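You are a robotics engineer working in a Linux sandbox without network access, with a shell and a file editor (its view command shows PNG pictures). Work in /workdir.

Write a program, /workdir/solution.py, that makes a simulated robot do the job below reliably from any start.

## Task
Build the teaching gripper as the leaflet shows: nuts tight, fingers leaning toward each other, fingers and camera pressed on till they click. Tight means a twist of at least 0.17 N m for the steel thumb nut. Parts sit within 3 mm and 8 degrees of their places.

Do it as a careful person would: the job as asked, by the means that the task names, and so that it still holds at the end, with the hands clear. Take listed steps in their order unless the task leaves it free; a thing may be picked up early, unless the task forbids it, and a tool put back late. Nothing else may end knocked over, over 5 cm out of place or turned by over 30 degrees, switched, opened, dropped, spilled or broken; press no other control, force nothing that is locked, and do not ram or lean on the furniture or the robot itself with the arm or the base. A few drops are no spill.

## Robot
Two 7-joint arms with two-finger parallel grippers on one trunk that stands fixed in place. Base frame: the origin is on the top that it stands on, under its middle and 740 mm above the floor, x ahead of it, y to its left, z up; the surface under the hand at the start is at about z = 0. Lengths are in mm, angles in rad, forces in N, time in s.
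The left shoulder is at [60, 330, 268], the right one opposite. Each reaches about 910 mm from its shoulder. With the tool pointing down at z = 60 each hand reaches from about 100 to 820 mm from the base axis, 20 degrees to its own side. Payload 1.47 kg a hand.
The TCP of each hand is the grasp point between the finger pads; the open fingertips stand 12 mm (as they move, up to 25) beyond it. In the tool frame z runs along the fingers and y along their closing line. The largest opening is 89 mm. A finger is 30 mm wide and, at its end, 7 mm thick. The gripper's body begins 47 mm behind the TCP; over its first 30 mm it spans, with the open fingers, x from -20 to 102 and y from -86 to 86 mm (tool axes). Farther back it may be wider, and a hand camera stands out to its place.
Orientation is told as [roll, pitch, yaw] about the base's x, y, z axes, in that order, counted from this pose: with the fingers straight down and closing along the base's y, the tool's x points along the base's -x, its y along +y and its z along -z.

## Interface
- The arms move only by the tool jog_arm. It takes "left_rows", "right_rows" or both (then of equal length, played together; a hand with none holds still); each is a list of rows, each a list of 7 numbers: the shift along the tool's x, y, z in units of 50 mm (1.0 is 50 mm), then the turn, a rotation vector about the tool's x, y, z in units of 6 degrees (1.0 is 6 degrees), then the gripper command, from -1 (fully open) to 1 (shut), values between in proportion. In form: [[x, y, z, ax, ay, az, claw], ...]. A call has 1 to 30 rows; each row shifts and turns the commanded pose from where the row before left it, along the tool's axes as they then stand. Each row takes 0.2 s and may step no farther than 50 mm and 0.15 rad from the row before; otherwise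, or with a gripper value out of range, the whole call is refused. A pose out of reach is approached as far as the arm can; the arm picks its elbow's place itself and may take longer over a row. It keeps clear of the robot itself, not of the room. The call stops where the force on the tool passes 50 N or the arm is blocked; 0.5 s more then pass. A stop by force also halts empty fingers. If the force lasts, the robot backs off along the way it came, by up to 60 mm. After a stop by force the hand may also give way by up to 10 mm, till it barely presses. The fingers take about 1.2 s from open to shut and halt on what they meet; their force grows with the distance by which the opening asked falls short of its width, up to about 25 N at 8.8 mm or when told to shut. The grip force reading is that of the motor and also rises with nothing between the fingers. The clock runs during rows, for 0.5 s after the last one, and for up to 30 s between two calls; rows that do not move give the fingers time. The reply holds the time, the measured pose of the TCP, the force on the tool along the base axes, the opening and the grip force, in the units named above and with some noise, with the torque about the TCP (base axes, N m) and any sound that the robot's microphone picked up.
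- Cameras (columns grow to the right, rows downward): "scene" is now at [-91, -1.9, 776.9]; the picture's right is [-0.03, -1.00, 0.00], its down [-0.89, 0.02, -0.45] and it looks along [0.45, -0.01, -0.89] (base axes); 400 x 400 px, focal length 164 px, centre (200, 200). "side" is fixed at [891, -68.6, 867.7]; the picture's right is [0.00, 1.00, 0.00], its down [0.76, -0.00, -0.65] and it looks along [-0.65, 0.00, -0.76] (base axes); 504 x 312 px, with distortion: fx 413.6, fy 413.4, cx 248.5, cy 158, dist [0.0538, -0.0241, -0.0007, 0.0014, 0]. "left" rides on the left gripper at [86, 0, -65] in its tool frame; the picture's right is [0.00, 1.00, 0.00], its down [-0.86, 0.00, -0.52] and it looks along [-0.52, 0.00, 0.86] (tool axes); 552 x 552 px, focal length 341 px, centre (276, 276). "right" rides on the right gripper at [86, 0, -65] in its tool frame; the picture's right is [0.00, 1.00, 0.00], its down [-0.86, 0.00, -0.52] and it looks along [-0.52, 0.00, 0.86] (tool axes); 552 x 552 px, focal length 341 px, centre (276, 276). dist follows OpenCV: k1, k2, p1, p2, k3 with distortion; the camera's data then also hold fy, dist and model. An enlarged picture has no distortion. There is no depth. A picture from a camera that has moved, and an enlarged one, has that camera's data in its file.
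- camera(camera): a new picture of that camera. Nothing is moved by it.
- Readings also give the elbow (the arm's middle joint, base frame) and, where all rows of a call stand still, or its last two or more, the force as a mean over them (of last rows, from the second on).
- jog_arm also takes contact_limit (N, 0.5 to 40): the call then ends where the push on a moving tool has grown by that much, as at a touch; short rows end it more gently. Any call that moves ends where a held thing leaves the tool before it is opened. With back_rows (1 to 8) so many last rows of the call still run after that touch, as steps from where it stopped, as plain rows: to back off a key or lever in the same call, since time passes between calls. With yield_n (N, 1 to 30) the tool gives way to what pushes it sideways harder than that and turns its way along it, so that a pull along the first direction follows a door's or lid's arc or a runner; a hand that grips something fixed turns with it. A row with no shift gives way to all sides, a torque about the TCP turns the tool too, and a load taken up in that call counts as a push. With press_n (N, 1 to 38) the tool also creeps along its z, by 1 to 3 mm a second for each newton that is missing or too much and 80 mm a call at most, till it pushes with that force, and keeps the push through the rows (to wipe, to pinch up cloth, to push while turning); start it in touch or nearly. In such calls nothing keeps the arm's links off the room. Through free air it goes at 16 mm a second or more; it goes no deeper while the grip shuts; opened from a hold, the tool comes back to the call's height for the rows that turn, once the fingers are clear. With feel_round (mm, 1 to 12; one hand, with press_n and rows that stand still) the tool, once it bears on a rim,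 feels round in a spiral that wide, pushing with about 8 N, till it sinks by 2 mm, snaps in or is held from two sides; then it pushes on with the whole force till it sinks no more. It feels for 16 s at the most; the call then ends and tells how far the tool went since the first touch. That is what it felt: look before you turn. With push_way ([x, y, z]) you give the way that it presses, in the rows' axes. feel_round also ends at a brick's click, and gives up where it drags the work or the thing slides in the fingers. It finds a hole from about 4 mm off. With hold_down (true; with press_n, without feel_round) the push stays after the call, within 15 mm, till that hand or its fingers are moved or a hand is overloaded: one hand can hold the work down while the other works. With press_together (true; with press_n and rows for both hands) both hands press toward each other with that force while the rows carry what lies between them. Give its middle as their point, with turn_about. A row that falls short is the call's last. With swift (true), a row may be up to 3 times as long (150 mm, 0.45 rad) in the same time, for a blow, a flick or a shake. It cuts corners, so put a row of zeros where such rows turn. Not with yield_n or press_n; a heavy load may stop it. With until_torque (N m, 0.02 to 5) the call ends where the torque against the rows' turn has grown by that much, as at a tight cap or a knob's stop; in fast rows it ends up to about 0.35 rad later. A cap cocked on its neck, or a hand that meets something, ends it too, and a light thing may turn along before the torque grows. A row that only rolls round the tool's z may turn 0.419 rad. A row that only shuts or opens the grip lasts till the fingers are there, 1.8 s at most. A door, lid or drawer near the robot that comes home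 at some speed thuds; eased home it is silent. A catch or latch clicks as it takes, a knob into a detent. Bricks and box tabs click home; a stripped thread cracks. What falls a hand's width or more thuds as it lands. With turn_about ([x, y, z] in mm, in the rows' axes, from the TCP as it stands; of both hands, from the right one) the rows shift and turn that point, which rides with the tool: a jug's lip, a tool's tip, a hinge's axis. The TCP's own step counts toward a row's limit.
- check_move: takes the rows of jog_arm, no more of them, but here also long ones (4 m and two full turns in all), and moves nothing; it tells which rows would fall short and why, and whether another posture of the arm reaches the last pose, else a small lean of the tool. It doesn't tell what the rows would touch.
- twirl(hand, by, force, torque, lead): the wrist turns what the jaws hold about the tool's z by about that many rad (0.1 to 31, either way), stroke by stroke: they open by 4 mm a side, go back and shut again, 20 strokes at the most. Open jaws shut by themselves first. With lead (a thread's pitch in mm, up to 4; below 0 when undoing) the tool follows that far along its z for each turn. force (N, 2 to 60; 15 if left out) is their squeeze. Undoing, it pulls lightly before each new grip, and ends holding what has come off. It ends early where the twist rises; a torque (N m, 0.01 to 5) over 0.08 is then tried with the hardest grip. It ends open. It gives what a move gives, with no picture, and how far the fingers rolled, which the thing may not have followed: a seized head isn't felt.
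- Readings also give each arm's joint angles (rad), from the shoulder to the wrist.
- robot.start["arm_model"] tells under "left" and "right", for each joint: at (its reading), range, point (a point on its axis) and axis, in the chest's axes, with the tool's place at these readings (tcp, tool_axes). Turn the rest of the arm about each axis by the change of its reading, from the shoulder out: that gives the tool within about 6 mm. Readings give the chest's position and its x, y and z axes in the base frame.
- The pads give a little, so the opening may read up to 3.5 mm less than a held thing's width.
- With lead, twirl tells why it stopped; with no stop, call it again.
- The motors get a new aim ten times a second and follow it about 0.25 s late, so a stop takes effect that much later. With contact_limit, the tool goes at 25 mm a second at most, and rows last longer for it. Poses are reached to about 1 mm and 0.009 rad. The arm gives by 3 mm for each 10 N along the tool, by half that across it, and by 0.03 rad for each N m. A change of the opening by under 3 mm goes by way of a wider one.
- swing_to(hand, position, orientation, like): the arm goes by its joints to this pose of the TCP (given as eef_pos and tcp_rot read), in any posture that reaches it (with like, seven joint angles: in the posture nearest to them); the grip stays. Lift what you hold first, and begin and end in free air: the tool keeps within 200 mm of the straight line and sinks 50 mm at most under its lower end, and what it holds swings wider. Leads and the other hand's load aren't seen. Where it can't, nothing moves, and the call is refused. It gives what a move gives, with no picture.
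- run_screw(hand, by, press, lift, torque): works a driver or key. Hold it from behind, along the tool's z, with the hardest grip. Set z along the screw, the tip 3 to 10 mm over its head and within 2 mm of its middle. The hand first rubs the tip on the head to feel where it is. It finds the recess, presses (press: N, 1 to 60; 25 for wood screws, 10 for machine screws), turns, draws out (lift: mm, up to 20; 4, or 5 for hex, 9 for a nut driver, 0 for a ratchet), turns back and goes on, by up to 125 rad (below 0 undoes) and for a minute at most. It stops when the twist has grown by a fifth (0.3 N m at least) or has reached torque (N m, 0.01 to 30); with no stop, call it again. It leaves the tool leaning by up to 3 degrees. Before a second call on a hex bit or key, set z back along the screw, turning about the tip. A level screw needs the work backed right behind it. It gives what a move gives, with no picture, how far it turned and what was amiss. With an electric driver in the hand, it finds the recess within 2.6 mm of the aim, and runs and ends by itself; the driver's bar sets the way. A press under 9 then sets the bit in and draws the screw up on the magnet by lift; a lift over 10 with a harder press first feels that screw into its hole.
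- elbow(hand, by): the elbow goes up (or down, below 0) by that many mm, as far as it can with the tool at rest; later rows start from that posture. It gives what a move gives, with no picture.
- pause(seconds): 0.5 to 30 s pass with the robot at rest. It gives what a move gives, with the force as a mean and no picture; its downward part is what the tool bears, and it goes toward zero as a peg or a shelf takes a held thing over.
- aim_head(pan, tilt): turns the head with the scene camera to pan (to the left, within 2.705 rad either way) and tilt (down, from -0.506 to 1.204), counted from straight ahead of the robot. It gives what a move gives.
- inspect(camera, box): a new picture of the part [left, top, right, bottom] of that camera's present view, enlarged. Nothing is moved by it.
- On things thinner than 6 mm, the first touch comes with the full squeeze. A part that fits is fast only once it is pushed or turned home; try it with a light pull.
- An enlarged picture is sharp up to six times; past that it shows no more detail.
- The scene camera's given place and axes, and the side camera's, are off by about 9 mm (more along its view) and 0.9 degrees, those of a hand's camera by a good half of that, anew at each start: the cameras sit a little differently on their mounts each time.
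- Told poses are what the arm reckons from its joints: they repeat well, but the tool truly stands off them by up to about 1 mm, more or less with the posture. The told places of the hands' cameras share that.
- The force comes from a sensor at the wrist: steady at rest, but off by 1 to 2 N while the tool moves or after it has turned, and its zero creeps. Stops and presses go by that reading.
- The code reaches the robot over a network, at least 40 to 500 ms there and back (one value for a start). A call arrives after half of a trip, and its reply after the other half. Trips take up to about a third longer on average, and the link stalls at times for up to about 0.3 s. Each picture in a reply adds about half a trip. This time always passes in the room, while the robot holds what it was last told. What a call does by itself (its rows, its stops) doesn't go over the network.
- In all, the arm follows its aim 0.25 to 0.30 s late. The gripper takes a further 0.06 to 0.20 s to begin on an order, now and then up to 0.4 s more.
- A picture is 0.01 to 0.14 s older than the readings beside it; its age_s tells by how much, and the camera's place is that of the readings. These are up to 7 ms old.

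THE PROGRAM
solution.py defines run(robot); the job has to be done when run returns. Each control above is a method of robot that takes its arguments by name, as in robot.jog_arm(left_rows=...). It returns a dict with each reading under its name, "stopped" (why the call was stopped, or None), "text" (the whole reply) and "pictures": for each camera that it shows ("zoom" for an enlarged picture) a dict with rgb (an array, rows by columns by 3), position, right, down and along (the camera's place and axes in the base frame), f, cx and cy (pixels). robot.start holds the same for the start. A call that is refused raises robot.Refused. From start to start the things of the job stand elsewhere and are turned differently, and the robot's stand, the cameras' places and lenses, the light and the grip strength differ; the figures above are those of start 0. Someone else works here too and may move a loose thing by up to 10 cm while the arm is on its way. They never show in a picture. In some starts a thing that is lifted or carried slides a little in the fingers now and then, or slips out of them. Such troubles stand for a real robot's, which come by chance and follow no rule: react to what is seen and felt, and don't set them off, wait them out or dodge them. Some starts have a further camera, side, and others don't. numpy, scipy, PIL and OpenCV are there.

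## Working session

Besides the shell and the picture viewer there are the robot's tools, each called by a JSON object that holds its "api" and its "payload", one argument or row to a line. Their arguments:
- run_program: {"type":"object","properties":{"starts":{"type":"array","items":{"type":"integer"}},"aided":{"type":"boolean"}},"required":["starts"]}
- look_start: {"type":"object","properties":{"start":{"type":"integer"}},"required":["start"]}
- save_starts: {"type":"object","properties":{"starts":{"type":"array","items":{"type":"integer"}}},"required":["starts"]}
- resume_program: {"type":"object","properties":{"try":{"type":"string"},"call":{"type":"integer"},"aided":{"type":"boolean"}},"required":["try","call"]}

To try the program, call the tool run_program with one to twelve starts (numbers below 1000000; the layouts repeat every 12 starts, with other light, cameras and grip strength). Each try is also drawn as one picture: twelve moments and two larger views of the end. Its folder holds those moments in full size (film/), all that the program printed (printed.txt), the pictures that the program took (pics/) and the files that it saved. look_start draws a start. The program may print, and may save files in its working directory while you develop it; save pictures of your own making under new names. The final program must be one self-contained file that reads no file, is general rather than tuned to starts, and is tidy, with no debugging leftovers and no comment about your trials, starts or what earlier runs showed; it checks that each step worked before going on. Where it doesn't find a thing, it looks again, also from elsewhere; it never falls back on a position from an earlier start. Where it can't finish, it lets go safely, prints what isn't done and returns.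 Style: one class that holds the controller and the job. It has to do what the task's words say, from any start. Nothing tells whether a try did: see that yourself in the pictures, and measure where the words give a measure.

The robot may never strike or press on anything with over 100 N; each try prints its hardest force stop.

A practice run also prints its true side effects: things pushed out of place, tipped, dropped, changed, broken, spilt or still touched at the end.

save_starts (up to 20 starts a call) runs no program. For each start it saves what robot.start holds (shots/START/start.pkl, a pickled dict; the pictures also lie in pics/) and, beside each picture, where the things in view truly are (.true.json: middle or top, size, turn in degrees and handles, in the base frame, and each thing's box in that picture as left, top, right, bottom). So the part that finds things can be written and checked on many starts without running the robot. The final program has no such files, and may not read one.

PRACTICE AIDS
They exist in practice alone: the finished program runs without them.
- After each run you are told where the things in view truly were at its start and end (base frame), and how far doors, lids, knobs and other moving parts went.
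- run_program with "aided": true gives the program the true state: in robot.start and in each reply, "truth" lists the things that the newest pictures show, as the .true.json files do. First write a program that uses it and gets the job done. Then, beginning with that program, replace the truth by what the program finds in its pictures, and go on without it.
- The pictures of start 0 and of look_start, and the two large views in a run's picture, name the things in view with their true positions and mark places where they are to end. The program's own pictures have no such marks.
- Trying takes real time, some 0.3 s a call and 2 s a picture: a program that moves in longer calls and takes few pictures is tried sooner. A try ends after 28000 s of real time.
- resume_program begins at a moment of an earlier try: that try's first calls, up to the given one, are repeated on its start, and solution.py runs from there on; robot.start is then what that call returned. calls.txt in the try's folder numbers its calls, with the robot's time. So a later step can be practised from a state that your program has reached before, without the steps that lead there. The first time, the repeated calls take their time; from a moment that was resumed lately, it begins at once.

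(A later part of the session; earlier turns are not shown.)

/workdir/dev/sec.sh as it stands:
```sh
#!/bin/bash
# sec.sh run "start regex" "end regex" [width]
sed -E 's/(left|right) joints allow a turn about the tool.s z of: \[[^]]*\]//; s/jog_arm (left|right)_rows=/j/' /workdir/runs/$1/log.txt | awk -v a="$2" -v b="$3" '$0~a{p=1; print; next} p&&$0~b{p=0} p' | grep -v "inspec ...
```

View /workdir/start0/pics/000_scene.png

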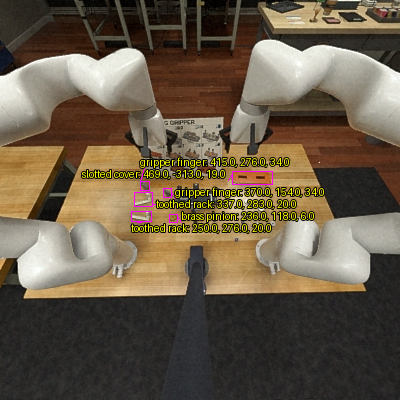

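View /workdir/runs/011_start12/film.png

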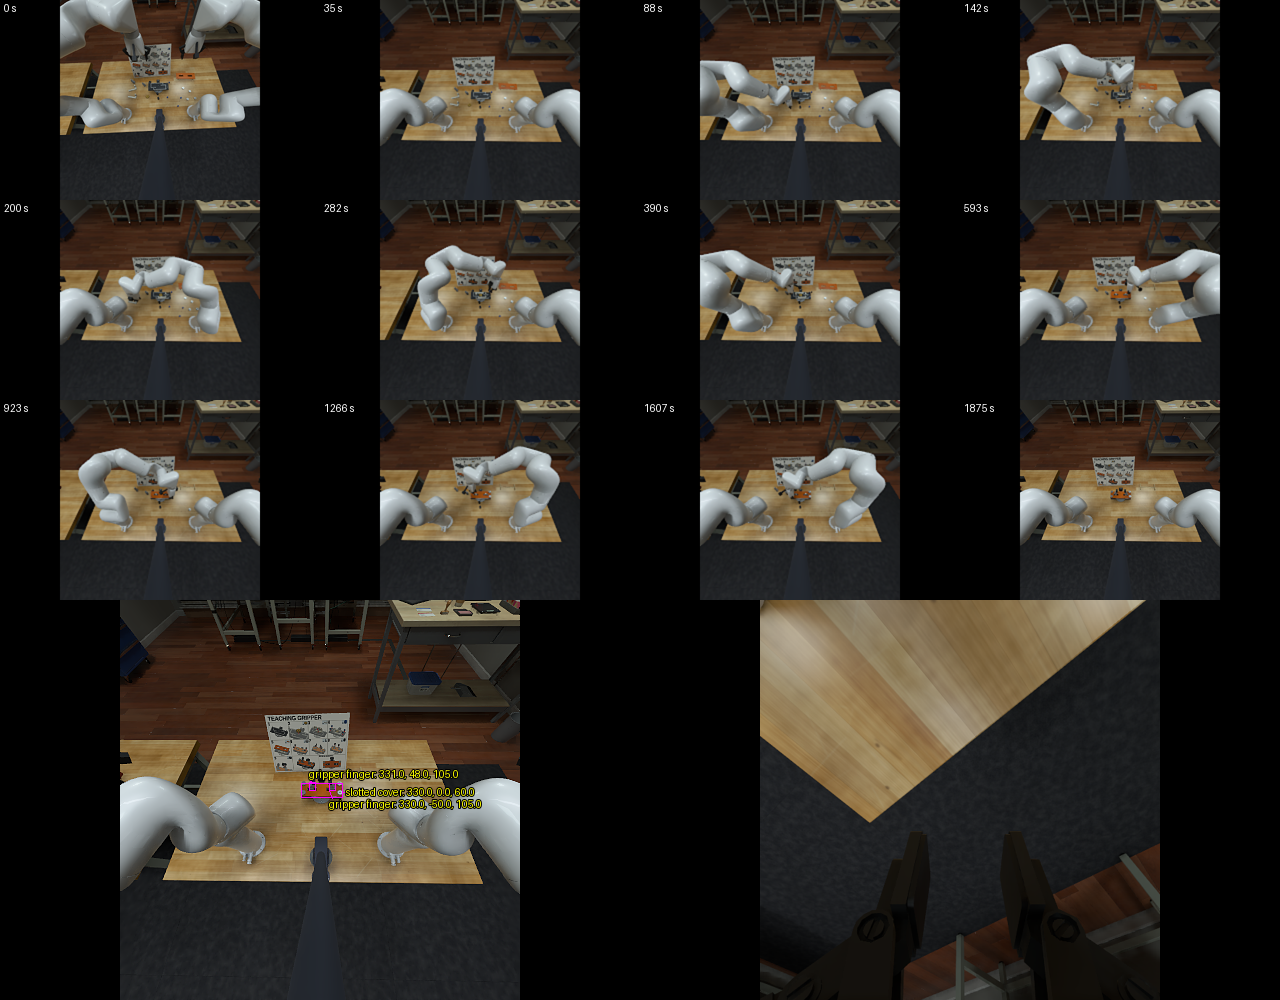

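```bash
cd /workdir; ls pics | head -80; cat runs/011_start12/printed.txt; ls runs/011_start12 | grep -v fit_; cd dev; ./sec.sh 011_start12 ">do_step finger 1" ">do_step finger 2" 200; ./sec.sh 011_start12 ">do_step tip 2" "xxxx" 200
```

```text
a.png
b.png
l1.png
l2.png
l3.png
lefts.png
rights.png
scenes.png
sides.png
built 17 t 1874.8 calls 454 cpu 199
calls.txt
film
film.png
log.txt
pics
printed.txt
solution.py
state_0024.pkl
state_0047.pkl
state_0072.pkl
state_0102.pkl
state_0132.pkl
state_0157.pkl
state_0179.pkl
state_0202.pkl
state_0223.pkl
state_0252.pkl
state_0278.pkl
state_0307.pkl
state_0334.pkl
state_0354.pkl
state_0379.pkl
state_0405.pkl
state_0429.pkl
truth.txt
>do_step finger 1
>fetch finger 1
>plan (finger, [415.7 272.4 0.1 -0.1 -0.0 1.6]) finger 1 {left,right}
<plan (Plan(1.5 left g[0.0 0.0 27.4 0.0 0.0 90.0] w22 pick[415.7 272.5 27.5 -0.0 0.1 91.6] place[330.3 -49.9 97.3 -0.1 -0.0 90.0]), True) 
#335 swing_to like=[-0.91, -0.46, -0.26, 2.17, -0.12, 1.42, -2.0] t1617 [170.5, -659.5, 329.3] [   0.1    0.2 -129.8] F[-0.1, -0.3, -0.1] M[0.03, -0.02, 0.0] op 35.5 gf 0.1 
#336 swing_to like=[0.08, -0.41, -0.02, 2.6, 0.08, 0.91, -1.0] t1620 [402.5, 294.6, 181.1] [  0.    4.7 121.6] F[-1.3, 0.1, -0.3] M[-0.01, -0.19, 0.0] op 35.5 gf 0.0 
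>plan (finger, [415.5 273.2 0.1 -0.0 0.0 1.6]) finger 1 (left)
<plan (Plan(1.5 left g[0.0 0.0 27.4 0.0 0.0 90.0] w22 pick[415.5 273.2 27.5 0.0 0.0 91.6] place[330.5 -50.0 97.5 -0.1 0.0 90.0]), True) 
>pick (finger, [415.5 273.2 0.1 -0.0 0.0 1.6]) Plan(1.5 left g[0.0 0.0 27.4 0.0 0.0 90.0] w22 pick[415.5 273.2 27.5 0.0 0.0 91.6] place[330.5 -50.0 97.5 -0.1 0.0 90.0]) view
#338 swing_to like=[0.32, -0.18, -0.16, 2.6, -0.04, 0.72, -1.35] t1623 [415.1, 273.1, 112.7] [ 0.1  0.1 91.5] F[-1.0, -0.3, 0.0] M[0.06, -0.15, -0.01] op 35.5 gf 0.1 
#339 j3 t1624 [415.0, 273.2, 112.8] [ 0.   0.1 91.6] F[-1.1, -0.18, -0.08] M[0.03, -0.17, -0.01] op 31.6 gf 0.0 
truth [('finger', [415.0, 276.0, 34.0], -88.0, 0)]
FIT67 pick finger Fit([415.6 272.4 0.5 -0.0 -0.0 1.8] sc 0.85 seen 1.00 n 306) moved [ 0.07 -0.7   0.35] [ 0.01 -0.02  0.17]
FIT68 pick finger Fit([415.6 272.7 0.2 -0.0 0.0 1.8] sc 0.81 seen 0.73 n 461) moved [ 0.07 -0.5   0.1 ] [ 0.01 -0.01  0.22]
#341 j2 t1626 [415.4, 272.3, 97.9] [ 0.   0.1 91.5] F[-1.0, -0.1, -0.3] M[0.03, -0.13, -0.01] op 31.6 gf 0.1 
#342 j16 contact_limit=8 t1630 [415.6, 272.9, 27.8] [ 0.   0.1 91.6] F[-0.3, -0.1, 0.2] M[0.01, -0.04, 0.01] op 31.6 gf 0.0 
#343 j3 t1632 [415.6, 272.9, 27.8] [ 0.   0.1 91.9] F[-0.24, -0.22, 0.31] M[0.04, -0.02, 0.0] op 21.8 gf 28.3 
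#344 j8 t1635 [415.2, 273.2, 90.0] [ 0.   0.1 91.9] F[-0.4, -0.4, -0.3] M[0.06, -0.08, 0.01] op 21.8 gf 28.1 
#345 j2 t1636 [415.1, 273.2, 89.8] [ 0.   0.1 91.9] F[-0.23, -0.37, -0.19] M[0.06, -0.05, 0.0] op 21.8 gf 28.3 
<pick True 
<fetch Plan(1.5 left g[0.0 0.0 27.4 0.0 0.0 90.0] w22 pick[415.5 273.2 27.5 0.0 0.0 91.6] place[330.5 -50.0 97.5 -0.1 0.0 90.0]) cpu 5
>place finger 1 Plan(1.5 left g[0.0 0.0 27.4 0.0 0.0 90.0] w22 pick[415.5 273.2 27.5 0.0 0.0 91.6] place[330.5 -50.0 97.5 -0.1 0.0 90.0])
#346 swing_to like=[0.81, 0.11, 0.15, 2.2, -0.02, 0.83, -0.6] t1639 [330.7, -50.1, 134.0] [-0.1  0.  90.2] F[-0.3, -0.3, -0.1] M[0.04, -0.05, 0.0] op 21.8 gf 28.6 
#347 j2 t1641 [330.9, -50.1, 134.8] [-0.1  0.  90.2] F[-0.31, -0.59, -0.04] M[0.06, -0.07, 0.0] op 21.8 gf 28.4 
>measure_held
truth [('rack', [317.0, -14.0, 65.0], -90.0, 0), ('finger', [330.0, -46.0, 141.0], -90.0, 0)]
FIT69 measure_held finger Fit([-0.2 -0.0 -27.3 0.2 0.0 -90.1] sc 0.90 seen 0.54 n 165) moved [-0.01 -0.    0.32] [ 0.   -0.2  -0.14]
<measure_held True 
>measure_support finger 1
truth [('rack', [317.0, -14.0, 65.0], -90.0, 0), ('finger', [330.0, -46.0, 141.0], -90.0, 0)]
FIT70 measure_support rack Fit([330.6 -51.1 46.1 -0.0 -0.0 0.1] sc 0.91 seen 0.18 n 124) moved [ 0.06 -1.02  1.03] [-0.01  0.04  0.15]
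<measure_support [330.6 -51.1 71.1 -0.0 -0.0 0.1] 
>settle [330.6 -50.8 116.4 -0.0 0.2 90.3]
#350 j5 t1644 [330.6, -50.8, 116.7] [-0.1  0.  90.2] F[-0.1, -0.6, 0.0] M[0.08, -0.02, 0.01] op 21.8 gf 27.8 
>insert finger 1 [330.6 -50.8 98.4 -0.0 0.2 90.3]
#351 j13 contact_limit=5 t1647 [330.7, -50.9, 99.0] [-0.1  0.  90.2] F[0.1, 0.0, -0.2] M[-0.02, 0.01, 0.0] op 21.8 gf 27.2 heard: snap  STOP:row 12 : touch
<insert True 
>finish finger 1
>let_go
#352 j3 t1649 [330.7, -50.9, 99.0] [-0.1  0.  90.2] F[0.05, 0.27, -0.05] M[-0.04, 0.01, 0.0] op 30.4 gf 0.0 
#353 j7 t1651 [330.2, -50.8, 174.2] [-0.1  0.  90.2] F[0.3, 0.0, -0.3] M[0.0, 0.05, -0.01] op 30.4 gf 0.0 
truth [('rack', [317.0, -15.0, 65.0], -90.0, 0), ('finger', [330.0, -47.0, 105.0], -90.0, 0)]
FIT71 finish finger Fit([330.8 -51.1 71.5 0.1 -0.1 -0.0] sc 0.87 seen 1.00 n 306) moved [ 0.08 -0.02  1.33] [-0.1   0.03 -0.08]
<finish True 
<place True 
<do_step True cpu 5
>do_step tip 2
>fetch tip 2
>plan (tip, [213.1 8.5 -0.0 0.0 -0.0 107.2]) tip 2 {left,right}
>free_spot (tip, [213.1 8.5 -0.0 0.0 -0.0 107.2]) left
<free_spot [180. -75.] 
>free_spot (tip, [213.1 8.5 -0.0 0.0 -0.0 107.2]) left
<free_spot [180. -75.] 
>free_spot (tip, [213.1 8.5 -0.0 0.0 -0.0 107.2]) left
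<free_spot [180. -75.] 
>free_spot (tip, [213.1 8.5 -0.0 0.0 -0.0 107.2]) left
<free_spot [180. -75.] 
>free_spot (tip, [213.1 8.5 -0.0 0.0 -0.0 107.2]) left
<free_spot [180. -75.] 
>free_spot (tip, [213.1 8.5 -0.0 0.0 -0.0 107.2]) left
<free_spot [180. -75.] 
>free_spot (tip, [213.1 8.5 -0.0 0.0 -0.0 107.2]) right
<free_spot [150.  60.] 
>free_spot (tip, [213.1 8.5 -0.0 0.0 -0.0 107.2]) right
<free_spot [150.  60.] 
>free_spot (tip, [213.1 8.5 -0.0 0.0 -0.0 107.2]) right
<free_spot [150.  60.] 
>free_spot (tip, [213.1 8.5 -0.0 0.0 -0.0 107.2]) right
<free_spot [150.  60.] 
>free_spot (tip, [213.1 8.5 -0.0 0.0 -0.0 107.2]) right
<free_spot [150.  60.] 
>free_spot (tip, [213.1 8.5 -0.0 0.0 -0.0 107.2]) right
<free_spot [150.  60.] 
<plan (None, False) cpu 20
<fetch None cpu 20
>fetch tip 2
>plan (tip, [209.4 4.4 -0.4 0.1 0.1 13.1]) tip 2 {left,right}
<plan (Plan(1.6 left g[0.0 0.0 29.4 0.0 0.0 0.0] w17 pick[209.4 4.4 29.0 0.1 0.1 13.1] place[330.4 37.0 149.5 0.0 0.1 180.0]), True) 
#406 swing_to like=[0.84, -0.33, 0.18, 2.59, 0.19, 0.87, -1.5] t1784 [228.8, 24.7, 158.1] [-0.1  5.3 43.2] F[0.7, -1.3, 0.3] M[0.19, 0.1, -0.01] op 25.4 gf 0.0 
#407 j3 t1786 [228.6, 24.8, 137.7] [ 0.   5.3 43.2] F[0.7, -1.5, 0.5] M[0.22, 0.09, -0.02] op 25.4 gf 0.1 
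>plan (tip, [210.0 4.7 -0.1 -0.0 -0.0 13.3]) tip 2 (left)
<plan (Plan(1.6 left g[0.0 0.0 29.4 0.0 0.0 0.0] w17 pick[210.0 4.7 29.3 -0.0 -0.0 13.3] place[330.4 37.0 149.5 0.0 0.1 180.0]), True) 
>pick (tip, [210.0 4.7 -0.1 -0.0 -0.0 13.3]) Plan(1.6 left g[0.0 0.0 29.4 0.0 0.0 0.0] w17 pick[210.0 4.7 29.3 -0.0 -0.0 13.3] place[330.4 37.0 149.5 0.0 0.1 180.0]) view
#409 swing_to like=[0.92, -0.11, 0.22, 2.63, 0.04, 0.62, -1.8] t1789 [209.6, 5.0, 84.2] [ 0.  -0.3 13. ] F[1.0, -2.3, 0.6] M[0.36, 0.15, 0.0] op 25.4 gf 0.0 
#410 j3 t1791 [209.7, 5.1, 84.4] [-0.1 -0.2 13.2] F[1.16, -2.17, 0.54] M[0.33, 0.18, 0.01] op 27.3 gf 0.1 
truth [('tip', [210.0, 5.0, 12.0], -77.0, 0)]
FIT82 pick tip Fit([210.2 4.6 0.5 -0.0 0.0 13.2] sc 0.98 seen 1.00 n 122) moved [ 0.15 -0.08  0.62] [-0.04  0.04 -0.07]
FIT83 pick tip Fit([210.0 4.6 0.6 -0.0 0.0 13.2] sc 0.95 seen 0.84 n 214) moved [ 0.03 -0.1   0.76] [-0.03  0.02 -0.05]
#412 j2 t1792 [210.1, 4.3, 70.1] [-0.1 -0.2 13.2] F[1.1, -2.3, 0.6] M[0.35, 0.16, 0.01] op 27.3 gf 0.0 
#413 j9 contact_limit=8 t1795 [210.0, 4.5, 30.2] [-0.1 -0.2 13.2] F[-0.2, 0.1, 0.0] M[-0.01, -0.03, 0.0] op 27.3 gf 0.0 
#414 j3 t1797 [210.1, 4.6, 30.0] [ 0.   0.  13.2] F[0.1, 0.08, 0.11] M[-0.01, 0.01, 0.0] op 16.8 gf 27.9 
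#415 j7 t1799 [209.6, 4.7, 91.8] [ 0.   0.  13.2] F[-0.2, 0.1, -0.1] M[0.0, -0.03, 0.0] op 16.8 gf 27.9 
#416 j2 t1800 [209.5, 4.8, 91.6] [ 0.   0.  13.2] F[-0.15, 0.01, -0.17] M[0.01, -0.03, 0.0] op 16.8 gf 28.3 
<pick True 
<fetch Plan(1.6 left g[0.0 0.0 29.4 0.0 0.0 0.0] w17 pick[210.0 4.7 29.3 -0.0 -0.0 13.3] place[330.4 37.0 149.5 0.0 0.1 180.0]) 
>place tip 2 Plan(1.6 left g[0.0 0.0 29.4 0.0 0.0 0.0] w17 pick[210.0 4.7 29.3 -0.0 -0.0 13.3] place[330.4 37.0 149.5 0.0 0.1 180.0])
#417 j6 t1804 [209.8, 4.8, 172.1] [ 0.   0.1 13.2] F[-0.1, 0.1, -0.1] M[-0.01, -0.02, 0.0] op 16.8 gf 27.9 
#418 swing_to like=[0.69, -0.19, 0.14, 2.36, 0.03, 0.97, 0.8] t1808 [330.9, 37.1, 189.8] [  0.1   0.1 180. ] F[-1.6, 2.2, -0.6] M[-0.32, -0.23, 0.0] op 16.8 gf 28.2 
#419 j2 t1809 [330.7, 37.1, 189.7] [  0.1   0.1 179.9] F[-1.66, 2.23, -0.59] M[-0.33, -0.24, 0.0] op 16.8 gf 27.6 
>measure_held
truth [('pinion', [330.0, 0.0, 51.0], -53.0, 0), ('rack', [343.0, 16.0, 65.0], 90.0, 0), ('cover', [330.0, 0.0, 60.0], -90.0, 0), ('tip', [330.0, 37.0, 172.0], 90.0, 1), ('finger', [330.0, 48.0, 105.0
FIT84 measure_held tip Fit([0.4 -0.0 -29.0 0.1 -0.7 -0.2] sc 0.96 seen 0.34 n 35) moved [ 0.43 -0.    0.33] [ 0.06 -0.75 -0.18]
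<measure_held True 
>measure_support tip 2
truth [('pinion', [330.0, 0.0, 51.0], -53.0, 0), ('rack', [343.0, 16.0, 65.0], 90.0, 0), ('cover', [330.0, 0.0, 60.0], -90.0, 0), ('tip', [330.0, 37.0, 172.0], 90.0, 1), ('finger', [330.0, 48.0, 105.0
FIT85 measure_support finger Fit([330.4 52.5 71.4 -0.0 -0.0 -179.8] sc 0.86 seen 0.96 n 290) moved [-0.14  2.57  1.3 ] [0.02 0.09 0.25]
<measure_support [330.5 39.5 121.4 -0.0 -0.0 -179.8] 
>settle [330.5 39.5 171.4 -0.1 0.7 -179.6]
#422 j5 t1812 [330.7, 39.7, 171.2] [   0.     0.5 -179.6] F[-1.6, 2.2, -0.6] M[-0.33, -0.23, 0.0] op 16.8 gf 27.7 
>insert tip 2 [330.5 39.5 150.4 -0.1 0.7 -179.6]
#423 j14 contact_limit=5 t1815 [331.2, 39.0, 151.0] [   0.     0.5 -179.6] F[0.1, -0.1, 0.1] M[0.03, 0.04, 0.0] op 16.8 gf 28.3   STOP:row 13 : touch
#424 j7 contact_limit=10 t1817 [331.3, 38.9, 151.0] [   0.     0.5 -179.6] F[-0.4, 0.3, 1.1] M[0.01, 0.0, 0.0] op 16.8 gf 28.1   STOP:row 7 : touch
#425 j11 contact_limit=18 t1820 [331.7, 38.6, 150.9] [  -0.2    0.3 -179.6] F[-0.7, 0.6, 1.1] M[0.03, 0.03, 0.0] op 16.8 gf 27.9   STOP:row 11 : touch
#426 j16 contact_limit=28 t1824 [332.2, 38.3, 150.7] [  -0.3    0.1 -179.7] F[-0.8, 0.8, 1.3] M[0.02, 0.05, 0.0] op 16.8 gf 27.4   STOP:row 15 : touch
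<insert True 
>finish tip 2
>let_go
#427 j3 t1826 [332.2, 38.3, 150.7] [  -0.3    0.5 -179.7] F[-0.11, 0.1, 0.13] M[0.01, 0.0, 0.01] op 25.4 gf 0.1 
#428 j6 t1828 [331.1, 38.8, 225.8] [  -0.2    0.2 -179.7] F[-0.1, 0.2, -0.1] M[-0.04, -0.01, 0.0] op 25.4 gf 0.0 
truth [('pinion', [330.0, 0.0, 51.0], -55.0, 0), ('rack', [344.0, 16.0, 65.0], 90.0, 0), ('cover', [330.0, 0.0, 60.0], -90.0, 0), ('tip', [331.0, 38.0, 133.0], 90.0, 0), ('finger', [331.0, 48.0, 105.0
FIT86 finish tip Fit([331.2 38.8 121.4 -0.1 -0.4 -179.9] sc 0.98 seen 1.00 n 122) moved [-0.68  0.36  1.29] [-0.14 -0.2   0.02]
<finish True 
<place True 
<do_step True cpu 24
>do_step camera
>fetch camera
>plan (camera, [398.8 93.4 -0.3 -0.0 -0.1 77.5]) camera {left,right}
<plan (Plan(3.2 left g[-0.0 -4.0 33.3 0.0 0.0 90.0] w24 pick[402.7 92.5 33.0 -0.1 0.0 167.5] place[402.6 -4.1 78.5 -0.1 0.0 90.0]), True) cpu 4
#430 swing_to like=[0.59, -0.16, 0.11, 2.46, -0.08, 0.79, 1.05] t1834 [375.4, 84.2, 151.6] [   0.1    4.8 -162.4] F[0.0, 0.0, 0.3] M[0.0, 0.0, 0.0] op 25.4 gf 0.1 
>plan (camera, [398.6 94.0 0.1 -0.0 -0.0 77.5]) camera (left)
<plan (Plan(3.2 left g[-0.0 -4.0 33.3 0.0 0.0 90.0] w24 pick[402.4 93.1 33.4 -0.0 0.0 167.5] place[402.6 -4.1 78.5 -0.1 0.0 90.0]), True) 
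>pick (camera, [398.6 94.0 0.1 -0.0 -0.0 77.5]) Plan(3.2 left g[-0.0 -4.0 33.3 0.0 0.0 90.0] w24 pick[402.4 93.1 33.4 -0.0 0.0 167.5] place[402.6 -4.1 78.5 -0.1 0.0 90.0]) view
#432 swing_to like=[-0.26, 0.02, 0.86, 2.41, -0.02, 0.72, 0.4] t1839 [402.4, 93.5, 107.7] [  0.2   0.1 167.4] F[0.0, 0.1, -0.1] M[0.0, 0.0, 0.0] op 25.4 gf 0.1 
#433 j3 t1840 [402.6, 93.0, 88.4] [  0.2   0.2 167.5] F[-0.2, -0.1, 0.1] M[0.01, -0.03, 0.0] op 25.4 gf 0.1 
#434 j3 t1842 [402.5, 93.0, 88.3] [  0.2   0.2 167.5] F[-0.19, -0.15, 0.07] M[0.01, -0.04, 0.0] op 33.9 gf 0.1 
truth []
FIT87 pick camera Fit([398.9 94.0 0.1 -0.0 -0.0 77.5] sc 0.93 seen 1.00 n 224) moved [0.37 0.08 0.04] [ 0.01 -0.01  0.03]
FIT88 pick camera Fit([398.8 94.0 0.0 -0.0 -0.0 77.5] sc 0.91 seen 0.83 n 379) moved [ 0.29  0.1  -0.06] [ 0.01 -0.    0.03]
#436 j2 t1844 [402.2, 93.1, 73.2] [  0.1   0.  167.4] F[-0.1, -0.2, 0.0] M[0.04, -0.01, 0.0] op 33.9 gf 0.1 
#437 j9 contact_limit=8 t1847 [402.4, 92.9, 33.9] [  0.1   0.  167.5] F[0.0, 0.2, 0.0] M[-0.04, 0.01, 0.0] op 33.9 gf 0.0 
#438 j3 t1849 [402.4, 92.9, 34.0] [  0.1   0.  167.5] F[0.06, 0.38, 0.08] M[-0.06, -0.01, 0.0] op 24.2 gf 28.2 
#439 j7 t1851 [402.6, 93.0, 95.6] [  0.1   0.  167.5] F[0.2, 0.2, -0.4] M[-0.04, 0.04, 0.0] op 24.2 gf 28.2 
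#440 j2 t1852 [402.5, 92.9, 95.4] [  0.1   0.  167.5] F[0.23, 0.15, -0.44] M[-0.01, 0.02, -0.01] op 24.2 gf 28.0 
<pick True 
<fetch Plan(3.2 left g[-0.0 -4.0 33.3 0.0 0.0 90.0] w24 pick[402.4 93.1 33.4 -0.0 0.0 167.5] place[402.6 -4.1 78.5 -0.1 0.0 90.0]) cpu 8
>place camera Plan(3.2 left g[-0.0 -4.0 33.3 0.0 0.0 90.0] w24 pick[402.4 93.1 33.4 -0.0 0.0 167.5] place[402.6 -4.1 78.5 -0.1 0.0 90.0])
#441 j3 t1854 [402.2, 92.9, 135.5] [  0.1   0.  167.5] F[0.2, -0.2, -0.7] M[0.03, 0.03, 0.0] op 24.2 gf 27.8 
#442 swing_to like=[0.47, 0.15, 0.32, 2.15, -0.06, 0.85, -0.75] t1856 [402.7, -4.4, 135.6] [-0.2 -0.1 90. ] F[0.4, -0.7, 0.0] M[0.1, 0.06, 0.0] op 24.2 gf 27.8 
#443 j3 t1858 [402.8, -4.9, 108.5] [-0.1 -0.1 90.1] F[0.4, -0.4, -0.3] M[0.05, 0.05, 0.01] op 24.2 gf 27.9 
#444 j2 t1859 [402.8, -4.8, 108.7] [-0.1 -0.1 90.1] F[0.36, -0.5, -0.17] M[0.06, 0.05, 0.0] op 24.2 gf 27.7 
>measure_held
truth []
FIT89 measure_held camera Fit([3.7 -0.0 -33.4 -0.0 -0.1 -90.0] sc 0.87 seen 0.74 n 156) moved [-0.04 -0.04  0.59] [-0.07  0.03  0.02]
<measure_held True 
>measure_support camera
truth []
FIT90 measure_support base Fit([330.6 -0.2 45.5 -0.0 -0.1 -0.1] sc 0.71 seen 0.11 n 132) moved [ 0.03 -0.16  0.43] [-0.03  0.03 -0.03]
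<measure_support [402.7 -0.3 45.6 -0.0 -0.1 -0.1] 
>settle [402.7 -4.0 90.0 0.0 0.0 89.9]
#447 j5 t1862 [402.6, -4.1, 90.1] [-0.1 -0.2 90.1] F[0.6, -0.6, -0.6] M[0.09, 0.08, 0.0] op 24.2 gf 27.8 
>insert camera [402.7 -4.0 79.0 0.0 0.0 89.9]
#448 j9 contact_limit=5 t1864 [402.5, -3.5, 78.8] [ 0.  -0.1 90.1] F[1.1, -0.8, -2.1] M[-0.05, 0.07, 0.0] op 24.2 gf 28.1 heard: snap  STOP:row 8 : touch
<insert True 
>finish camera
>let_go
#449 j3 t1866 [402.5, -4.0, 79.3] [ 0.  -0.1 90.1] F[0.09, -0.01, -0.27] M[0.02, -0.01, 0.0] op 32.0 gf 0.0 
#450 j7 t1869 [402.7, -4.5, 154.9] [ 0.  -0.1 90.1] F[-0.3, -0.2, 0.3] M[0.03, -0.04, 0.0] op 32.0 gf 0.1 
truth []
FIT91 finish camera Fit([402.6 -0.0 45.9 -0.1 -0.2 0.0] sc 0.89 seen 1.00 n 224) moved [ 0.1  -0.29  0.7 ] [-0.2  -0.13 -0.05]
<finish True 
<place True 
<do_step True cpu 9
#452 swing_to {'like': [-0.91, -0.46, -0.26, 2.17, -0.12, 1.42, -2.0]} REFUSED it found no way there; nothing moved
#453 j6 t1872 [403.1, -4.1, 234.5] [ 0.   0.  90.2] F[0.0, 0.0, 0.3] M[0.0, 0.0, 0.0] op 32.0 gf 0.0 
#454 swing_to like=[-0.91, -0.46, -0.26, 2.17, -0.12, 1.42, -2.0] t1875 [171.6, 659.8, 330.3] [ -0.1   0.  130.1] F[-0.3, 0.4, 0.5] M[-0.06, -0.05, -0.01] op 32.0 gf 0.1 
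```

View /workdir/pics/l1.png

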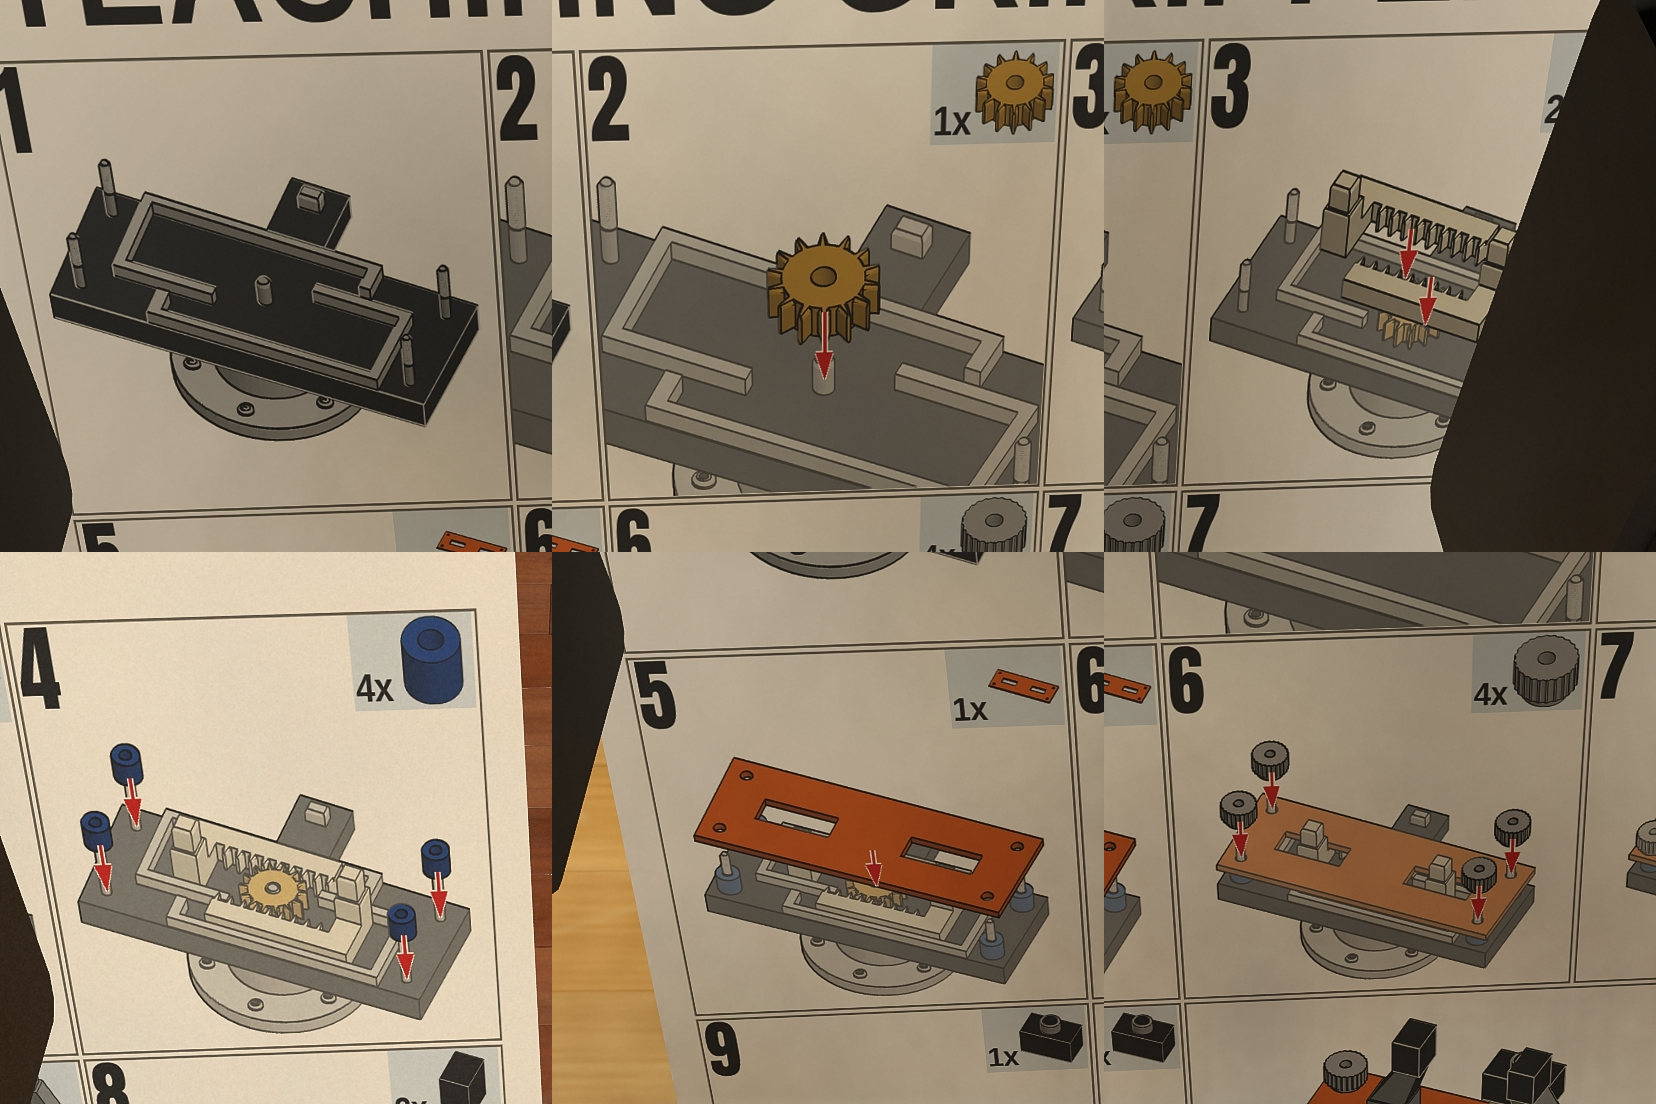

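```bash
cd /workdir/dev; ./sec.sh 011_start15 ">do_step nut 1" ">do_step nut 2" 170 | grep -v "^truth\|^>plan\|^>pick\|^<fetch\|^>place" | head -90
```

```text
>do_step nut 1
>fetch nut 1
<plan (Plan(3.7 right g[-8.0 0.0 29.8 0.0 -22.0 0.0] w24 pick[244.9 -265.5 29.6 -0.0 -22.0 -165.9] place[364.3 -97.2 92.3 -0.1 -21.9 150.2]), True) cpu 5
#222 swing_to like=[0.22, -0.75, 0.09, 2.88, 0.07, 1.18, 0.0] t513 [251.5, -267.4, 143.6] [   0.1  -10.  -166. ] F[-0.8, 0.4, 1.5] M[-0.05, -0.16, 0.0] op 88.0 gf 0.2 
<plan (Plan(3.6 right g[-8.0 0.0 29.8 0.0 -22.0 0.0] w24 pick[244.6 -264.7 29.7 0.0 -22.0 -164.0] place[364.3 -97.2 92.3 -0.1 -21.9 150.2]), True) 
#224 swing_to like=[0.21, -0.28, 0.11, 2.77, 0.05, 1.03, 0.0] t518 [264.5, -258.6, 80.7] [   0.2  -22.  -163.8] F[-1.3, 0.7, 1.8] M[-0.09, -0.31, 0.04] op 88.0 gf 0.0 
#225 j3 t520 [264.3, -258.8, 80.4] [   0.1  -21.9 -163.8] F[-1.0, 0.78, 1.73] M[-0.1, -0.24, 0.03] op 34.0 gf 0.0 
FIT48 pick nut Fit([237.5 -266.9 0.4 -0.0 0.0 2.5] sc 0.62 seen 1.00 n 187) moved [ 0.6  -0.07  0.47] [-0.01  0.02  1.45]
FIT49 pick nut Fit([237.2 -267.0 0.2 -0.0 0.0 5.6] sc 0.63 seen 0.50 n 188) moved [ 0.28 -0.13  0.29] [-0.01  0.02  4.59]
#227 j2 t522 [258.9, -260.7, 66.7] [   0.1  -21.9 -163.8] F[-1.2, 0.8, 1.8] M[-0.1, -0.29, 0.04] op 34.0 gf 0.0 
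#228 j10 contact_limit=8 t525 [244.1, -264.6, 30.4] [   0.1  -21.9 -163.8] F[0.3, 0.1, -0.1] M[-0.02, 0.04, 0.0] op 34.0 gf 0.1 
#229 j3 t527 [244.6, -264.5, 30.5] [   0.2  -21.9 -163.8] F[0.08, -0.03, 0.08] M[-0.01, -0.02, 0.0] op 23.6 gf 28.0 
#230 j8 t529 [266.4, -258.3, 88.0] [   0.1  -21.8 -163.9] F[0.1, 0.0, -0.4] M[-0.01, 0.04, -0.01] op 7.6 gf 1.6 
#231 j2 t530 [266.2, -258.3, 87.8] [   0.1  -21.9 -163.8] F[-0.01, 0.04, -0.4] M[-0.02, 0.02, 0.0] op 0.0 gf 22.6   STOP:row 1 : the held thing left the tool
#232 j3 t532 [266.3, -258.3, 87.8] [   0.2  -21.9 -163.9] F[0.05, 0.01, -0.19] M[-0.01, 0.03, -0.01] op 88.8 gf 0.1 
>search nut [ 266.3 -258.3   87.8]
#233 swing_to like=[-0.31, -1.2, -0.05, 2.94, 0.32, 1.4, -1.6] t536 [249.0, -313.7, 209.4] [  -0.1   21.2 -110.3] F[1.6, -1.0, -2.2] M[0.25, 0.2, 0.11] op 88.8 gf 0.2 
<search True 
LOOSE [('nut', 182, -293), ('nut', 278, -326), ('camera', 452, 88), ('finger', 498, 283), ('finger', 497, 181), ('tip', 248, 95), ('tip', 266, 54), ('finger', 497, 274), 
<still_holds False 
<pick False 
>fetch nut 1
<plan (Plan(4.1 right g[-3.7 0.0 32.5 0.0 -30.0 0.0] w24 pick[185.4 -292.0 32.5 -0.0 -30.0 -165.9] place[360.6 -91.3 95.0 0.0 -29.9 -149.9]), True) cpu 5
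#235 swing_to {'like': [-0.67, -1.53, 0.83, 2.96, 0.7, 1.78, -0.8]} REFUSED it found no way there; nothing moved
#236 j2 t544 [249.5, -313.9, 224.3] [   0.    21.1 -109.8] F[1.7, -1.0, -2.4] M[0.28, 0.22, 0.12] op 88.8 gf 0.1 
#237 swing_to like=[-0.8, -1.46, 0.61, 2.75, 0.49, 1.9, -0.85] t546 [196.6, -292.7, 223.2] [   0.2  -10.  -166.2] F[0.4, -0.1, -0.5] M[0.02, 0.08, -0.01] op 88.8 gf 0.0 
#238 j6 t548 [196.9, -292.7, 143.5] [   0.   -10.  -166.1] F[0.2, -0.2, -0.5] M[0.02, 0.05, -0.01] op 88.8 gf 0.1 
<plan (Plan(4.4 right g[-7.2 0.0 30.5 0.0 -30.0 0.0] w24 pick[188.2 -292.0 30.4 0.0 -30.0 -167.1] place[362.5 -98.3 93.0 -0.1 -29.9 135.2]), True) 
#240 j3 t554 [226.7, -292.7, 143.3] [   0.   -10.  -166.1] F[0.2, -0.4, -0.6] M[0.06, 0.05, -0.01] op 88.8 gf 0.0 
#241 swing_to like=[0.19, -0.33, 0.07, 2.84, 0.04, 1.15, 0.0] t556 [215.5, -285.9, 77.5] [  -0.1  -30.1 -167.1] F[0.0, 0.3, 0.0] M[-0.04, -0.01, 0.01] op 88.8 gf 0.1 
#242 j3 t558 [215.3, -285.9, 77.5] [  -0.2  -30.  -167.1] F[0.11, 0.38, -0.26] M[-0.06, 0.03, 0.02] op 34.8 gf 0.0 
FIT50 pick nut Fit([180.5 -293.8 -0.2 0.0 -0.0 -0.6] sc 0.59 seen 1.00 n 192) moved [-0.67 -0.24 -0.21] [ 0.01 -0.04  1.5 ]
FIT51 pick nut Fit([180.7 -293.7 -0.1 0.0 -0.1 -11.1] sc 0.60 seen 0.50 n 192) moved [-0.49 -0.16 -0.1 ] [ 0.02 -0.06 -8.94]
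#244 j2 t560 [206.9, -287.3, 64.7] [  -0.2  -30.  -167.1] F[0.2, 0.3, -0.4] M[-0.06, 0.04, 0.01] op 34.8 gf 0.1 
#245 j10 contact_limit=8 t562 [187.5, -292.6, 30.9] [  -0.2  -30.  -167.1] F[0.1, -0.1, 0.1] M[0.01, 0.01, -0.01] op 34.8 gf 0.1 
#246 j3 t564 [187.7, -292.6, 30.5] [  -0.2  -30.  -167.1] F[-0.16, -0.02, 0.01] M[0.01, -0.03, 0.0] op 23.2 gf 28.2 
#247 j8 t567 [214.2, -286.4, 80.0] [  -0.2  -29.9 -167.1] F[0.0, 0.1, 0.2] M[-0.02, -0.01, 0.01] op 0.0 gf 22.2   STOP:row 8 : the held thing left the tool
#248 j2 t568 [214.0, -286.4, 80.0] [  -0.2  -30.  -167.1] F[0.06, 0.16, 0.17] M[-0.03, 0.0, 0.02] op 0.0 gf 22.6 
#249 j3 t570 [214.0, -286.4, 79.9] [  -0.2  -30.  -167.1] F[0.09, 0.14, 0.19] M[-0.01, 0.02, 0.0] op 88.8 gf 0.1 
>search nut [ 214.  -286.4   79.9]
#250 j17 t576 [214.4, -285.5, 380.1] [  -0.1  -29.9 -167.2] F[0.1, -0.1, 0.3] M[0.02, -0.01, -0.01] op 88.8 gf 0.0 
#251 swing_to like=[-0.88, -1.1, 0.03, 2.38, 0.38, 2.03, -1.95] t579 [197.3, -342.7, 379.6] [  -0.2   21.  -109.8] F[1.7, -1.0, -1.7] M[0.24, 0.24, 0.13] op 88.8 gf 0.0 
#252 j10 t582 [197.2, -342.5, 255.3] [  -0.3   21.1 -109.9] F[1.4, -0.9, -1.8] M[0.23, 0.21, 0.13] op 88.8 gf 0.0 right hand out of reach, approached as far as the arm ca
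<travel False 
#253 j10 t586 [197.2, -342.3, 435.4] [   0.    21.  -109.9] F[1.3, -0.7, -1.7] M[0.19, 0.18, 0.12] op 88.8 gf 0.1 
#254 swing_to like=[1.97, -1.26, -0.08, 2.35, -0.45, 2.25, 2.05] t590 [158.0, -269.8, 389.4] [  0.   21.1 160.1] F[0.4, -1.2, -0.6] M[0.19, 0.08, 0.07] op 88.8 gf 0.1 
#255 j11 t594 [157.6, -269.7, 271.9] [  0.1  21.1 160.1] F[0.4, -1.4, -0.6] M[0.21, 0.08, 0.08] op 88.8 gf 0.1 right hand out of reach, approached as far as the arm can: 
<travel False 
#256 j7 t597 [257.9, -269.8, 292.3] [  0.1  21.  160.1] F[0.1, -1.5, -0.9] M[0.22, 0.03, 0.08] op 88.8 gf 0.1 
#257 swing_to like=[0.44, -0.67, -0.38, 2.56, -0.05, 1.54, -2.6] t601 [270.2, -303.1, 229.4] [  0.   21.3 -20. ] F[3.0, -1.5, -4.6] M[0.28, 0.69, 0.04] op 88.8 gf 0.1 
#258 j3 t602 [269.2, -302.9, 209.7] [  0.   20.9 -20.1] F[3.0, -1.5, -4.5] M[0.29, 0.68, 0.03] op 88.8 gf 0.0 
<search True cpu 6
LOOSE [('nut', 278, -326), ('camera', 452, 88), ('finger', 498, 283), ('finger', 497, 181), ('tip', 248, 95), ('tip', 266, 54), ('finger', 497, 274), ('tip', 493, 175), (
<still_holds False cpu 6
<pick False cpu 6
>fetch nut 1
<plan (Plan(2.9 right g[-5.5 0.0 30.6 0.0 -15.0 0.0] w24 pick[283.1 -326.3 30.1 0.0 -15.0 -179.1] place[362.2 -90.4 93.1 0.0 -14.9 -149.9]), True) cpu 5
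#260 swing_to like=[0.02, -0.6, -0.02, 2.8, -0.01, 1.11, 0.0] t615 [292.0, -329.2, 142.8] [   0.2  -10.1 -178.9] F[0.2, -0.2, -0.2] M[0.04, 0.05, 0.0] op 88.8 gf 0.1 
<plan (Plan(2.9 right g[-5.5 0.0 30.6 0.0 -15.0 0.0] w24 pick[282.9 -325.9 30.5 -0.0 -15.0 179.5] place[362.2 -90.4 93.1 0.0 -14.9 -149.9]), True) 
#262 swing_to like=[-0.04, -0.33, 0.05, 2.8, 0.03, 0.93, 0.0] t620 [296.8, -325.9, 83.3] [  0.2 -15.2 179.5] F[-0.2, -0.3, -0.2] M[0.05, 0.0, 0.0] op 88.8 gf 0.1 
#263 j3 t623 [296.8, -325.9, 83.4] [  0.2 -15.  179.5] F[-0.05, -0.31, -0.27] M[0.04, 0.01, 0.0] op 34.4 gf 0.0 
FIT52 pick nut Fit([277.1 -326.4 0.0 -0.0 0.0 0.5] sc 0.64 seen 1.00 n 179) moved [-0.32 -0.51  0.11] [-0.    0.02  0.98]
FIT53 pick nut Fit([277.4 -326.3 0.2 0.0 -0.0 -2.5] sc 0.66 seen 1.00 n 366) moved [-0.   -0.37  0.34] [ 0.01 -0.01 -2.02]
#265 j2 t624 [293.0, -326.7, 69.5] [  0.2 -15.  179.5] F[-0.3, 0.0, 0.0] M[0.01, -0.04, 0.02] op 34.4 gf 0.1 
#266 j10 contact_limit=8 t627 [282.5, -326.7, 30.8] [  0.2 -15.  179.5] F[0.3, -0.3, 0.0] M[0.04, 0.05, -0.01] op 34.4 gf 0.0 
#267 j3 t629 [282.6, -326.7, 30.8] [  0.2 -15.  179.5] F[0.29, -0.16, 0.05] M[0.04, 0.03, -0.01] op 24.0 gf 27.4 
#268 j8 t632 [298.1, -326.7, 91.3] [  0.2 -15.  179.5] F[0.0, -0.3, -0.6] M[0.04, 0.0, -0.02] op 24.0 gf 28.0 
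#269 j2 t633 [298.0, -326.7, 91.1] [  0.2 -15.  179.5] F[0.02, -0.26, -0.63] M[0.04, 0.01, -0.02] op 24.0 gf 28.4 
<pick True 
#270 swing_to like=[0.78, 0.06, -0.13, 2.25, 0.04, 1.09, 0.1] t636 [362.6, -91.5, 127.3] [   0.   -14.9 -150.1] F[0.2, -0.4, -0.8] M[0.06, 0.03, -0.02] op 24.0 gf 27.7 
#271 j2 t638 [362.6, -90.3, 127.1] [   0.1  -14.9 -150. ] F[0.07, -0.41, -0.72] M[0.07, 0.02, -0.03] op 24.0 gf 27.7 
>measure_held
FIT54 measure_held nut Fit([-2.5 -0.1 -30.9 0.0 -14.7 -180.0] sc 0.55 seen 0.82 n 146) moved [ 0.46 -0.07 -0.04] [-0.03 -0.34  0.05]
<measure_held True 
>measure_support nut 1
FIT55 measure_support base Fit([329.4 -0.7 44.4 0.1 -0.0 0.1] sc 0.83 seen 0.11 n 126) moved [-0.88 -0.45 -0.14] [ 0.12  0.07 -0.02]
<measure_support [356.6 -93.7 62.2 0.1 -0.0 0.1] 
>settle [362.0 -90.5 108.8 -0.0 -13.6 -149.9]
#274 j5 t641 [362.2, -91.0, 109.2] [  -0.1  -13.7 -149.9] F[0.1, -0.3, -0.8] M[0.04, 0.02, -0.02] op 24.0 gf 28.2 
#275 j5 t643 [362.0, -89.8, 108.8] [  -0.1  -13.7 -149.9] F[0.2, -0.5, -0.9] M[0.06, 0.05, -0.03] op 24.0 gf 28.3 
#276 j5 t645 [362.1, -90.7, 109.5] [  -0.1  -13.7 -149.9] F[0.2, -0.3, -0.6] M[0.04, 0.04, -0.01] op 24.0 gf 27.8 
>insert nut 1 [362.0 -90.5 93.5 -0.0 -13.6 -149.9]
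#277 j11 contact_limit=5 t646 [362.6, -90.2, 105.5] [  -0.1  -13.7 -149.9] F[0.0, 0.1, -0.2] M[-0.01, 0.0, 0.0] op 24.0 gf 27.8   STOP:row 4 : touch
#278 j5 press_n=10 feel_round=3 push_way=[0.24, 0.0, 0.97] t664 [361.2, -91.3, 97.0] [   0.   -12.5 -154.4] F[0.22, 0.06, 6.94] M[-0.09, -0.04, -0.05] op 23.6 gf 28.0 the
<insert True 
>finish nut 1
>tighten nut 1
>let_go
#279 j3 t666 [361.2, -91.4, 97.0] [   0.   -12.3 -154.5] F[0.02, -0.05, -0.14] M[-0.03, 0.01, 0.0] op 32.4 gf 0.1 
#280 j6 t668 [370.8, -83.6, 166.5] [  -0.2  -12.8 -154.5] F[-0.1, 0.1, -0.4] M[-0.02, -0.01, 0.0] op 32.4 gf 0.1 
```

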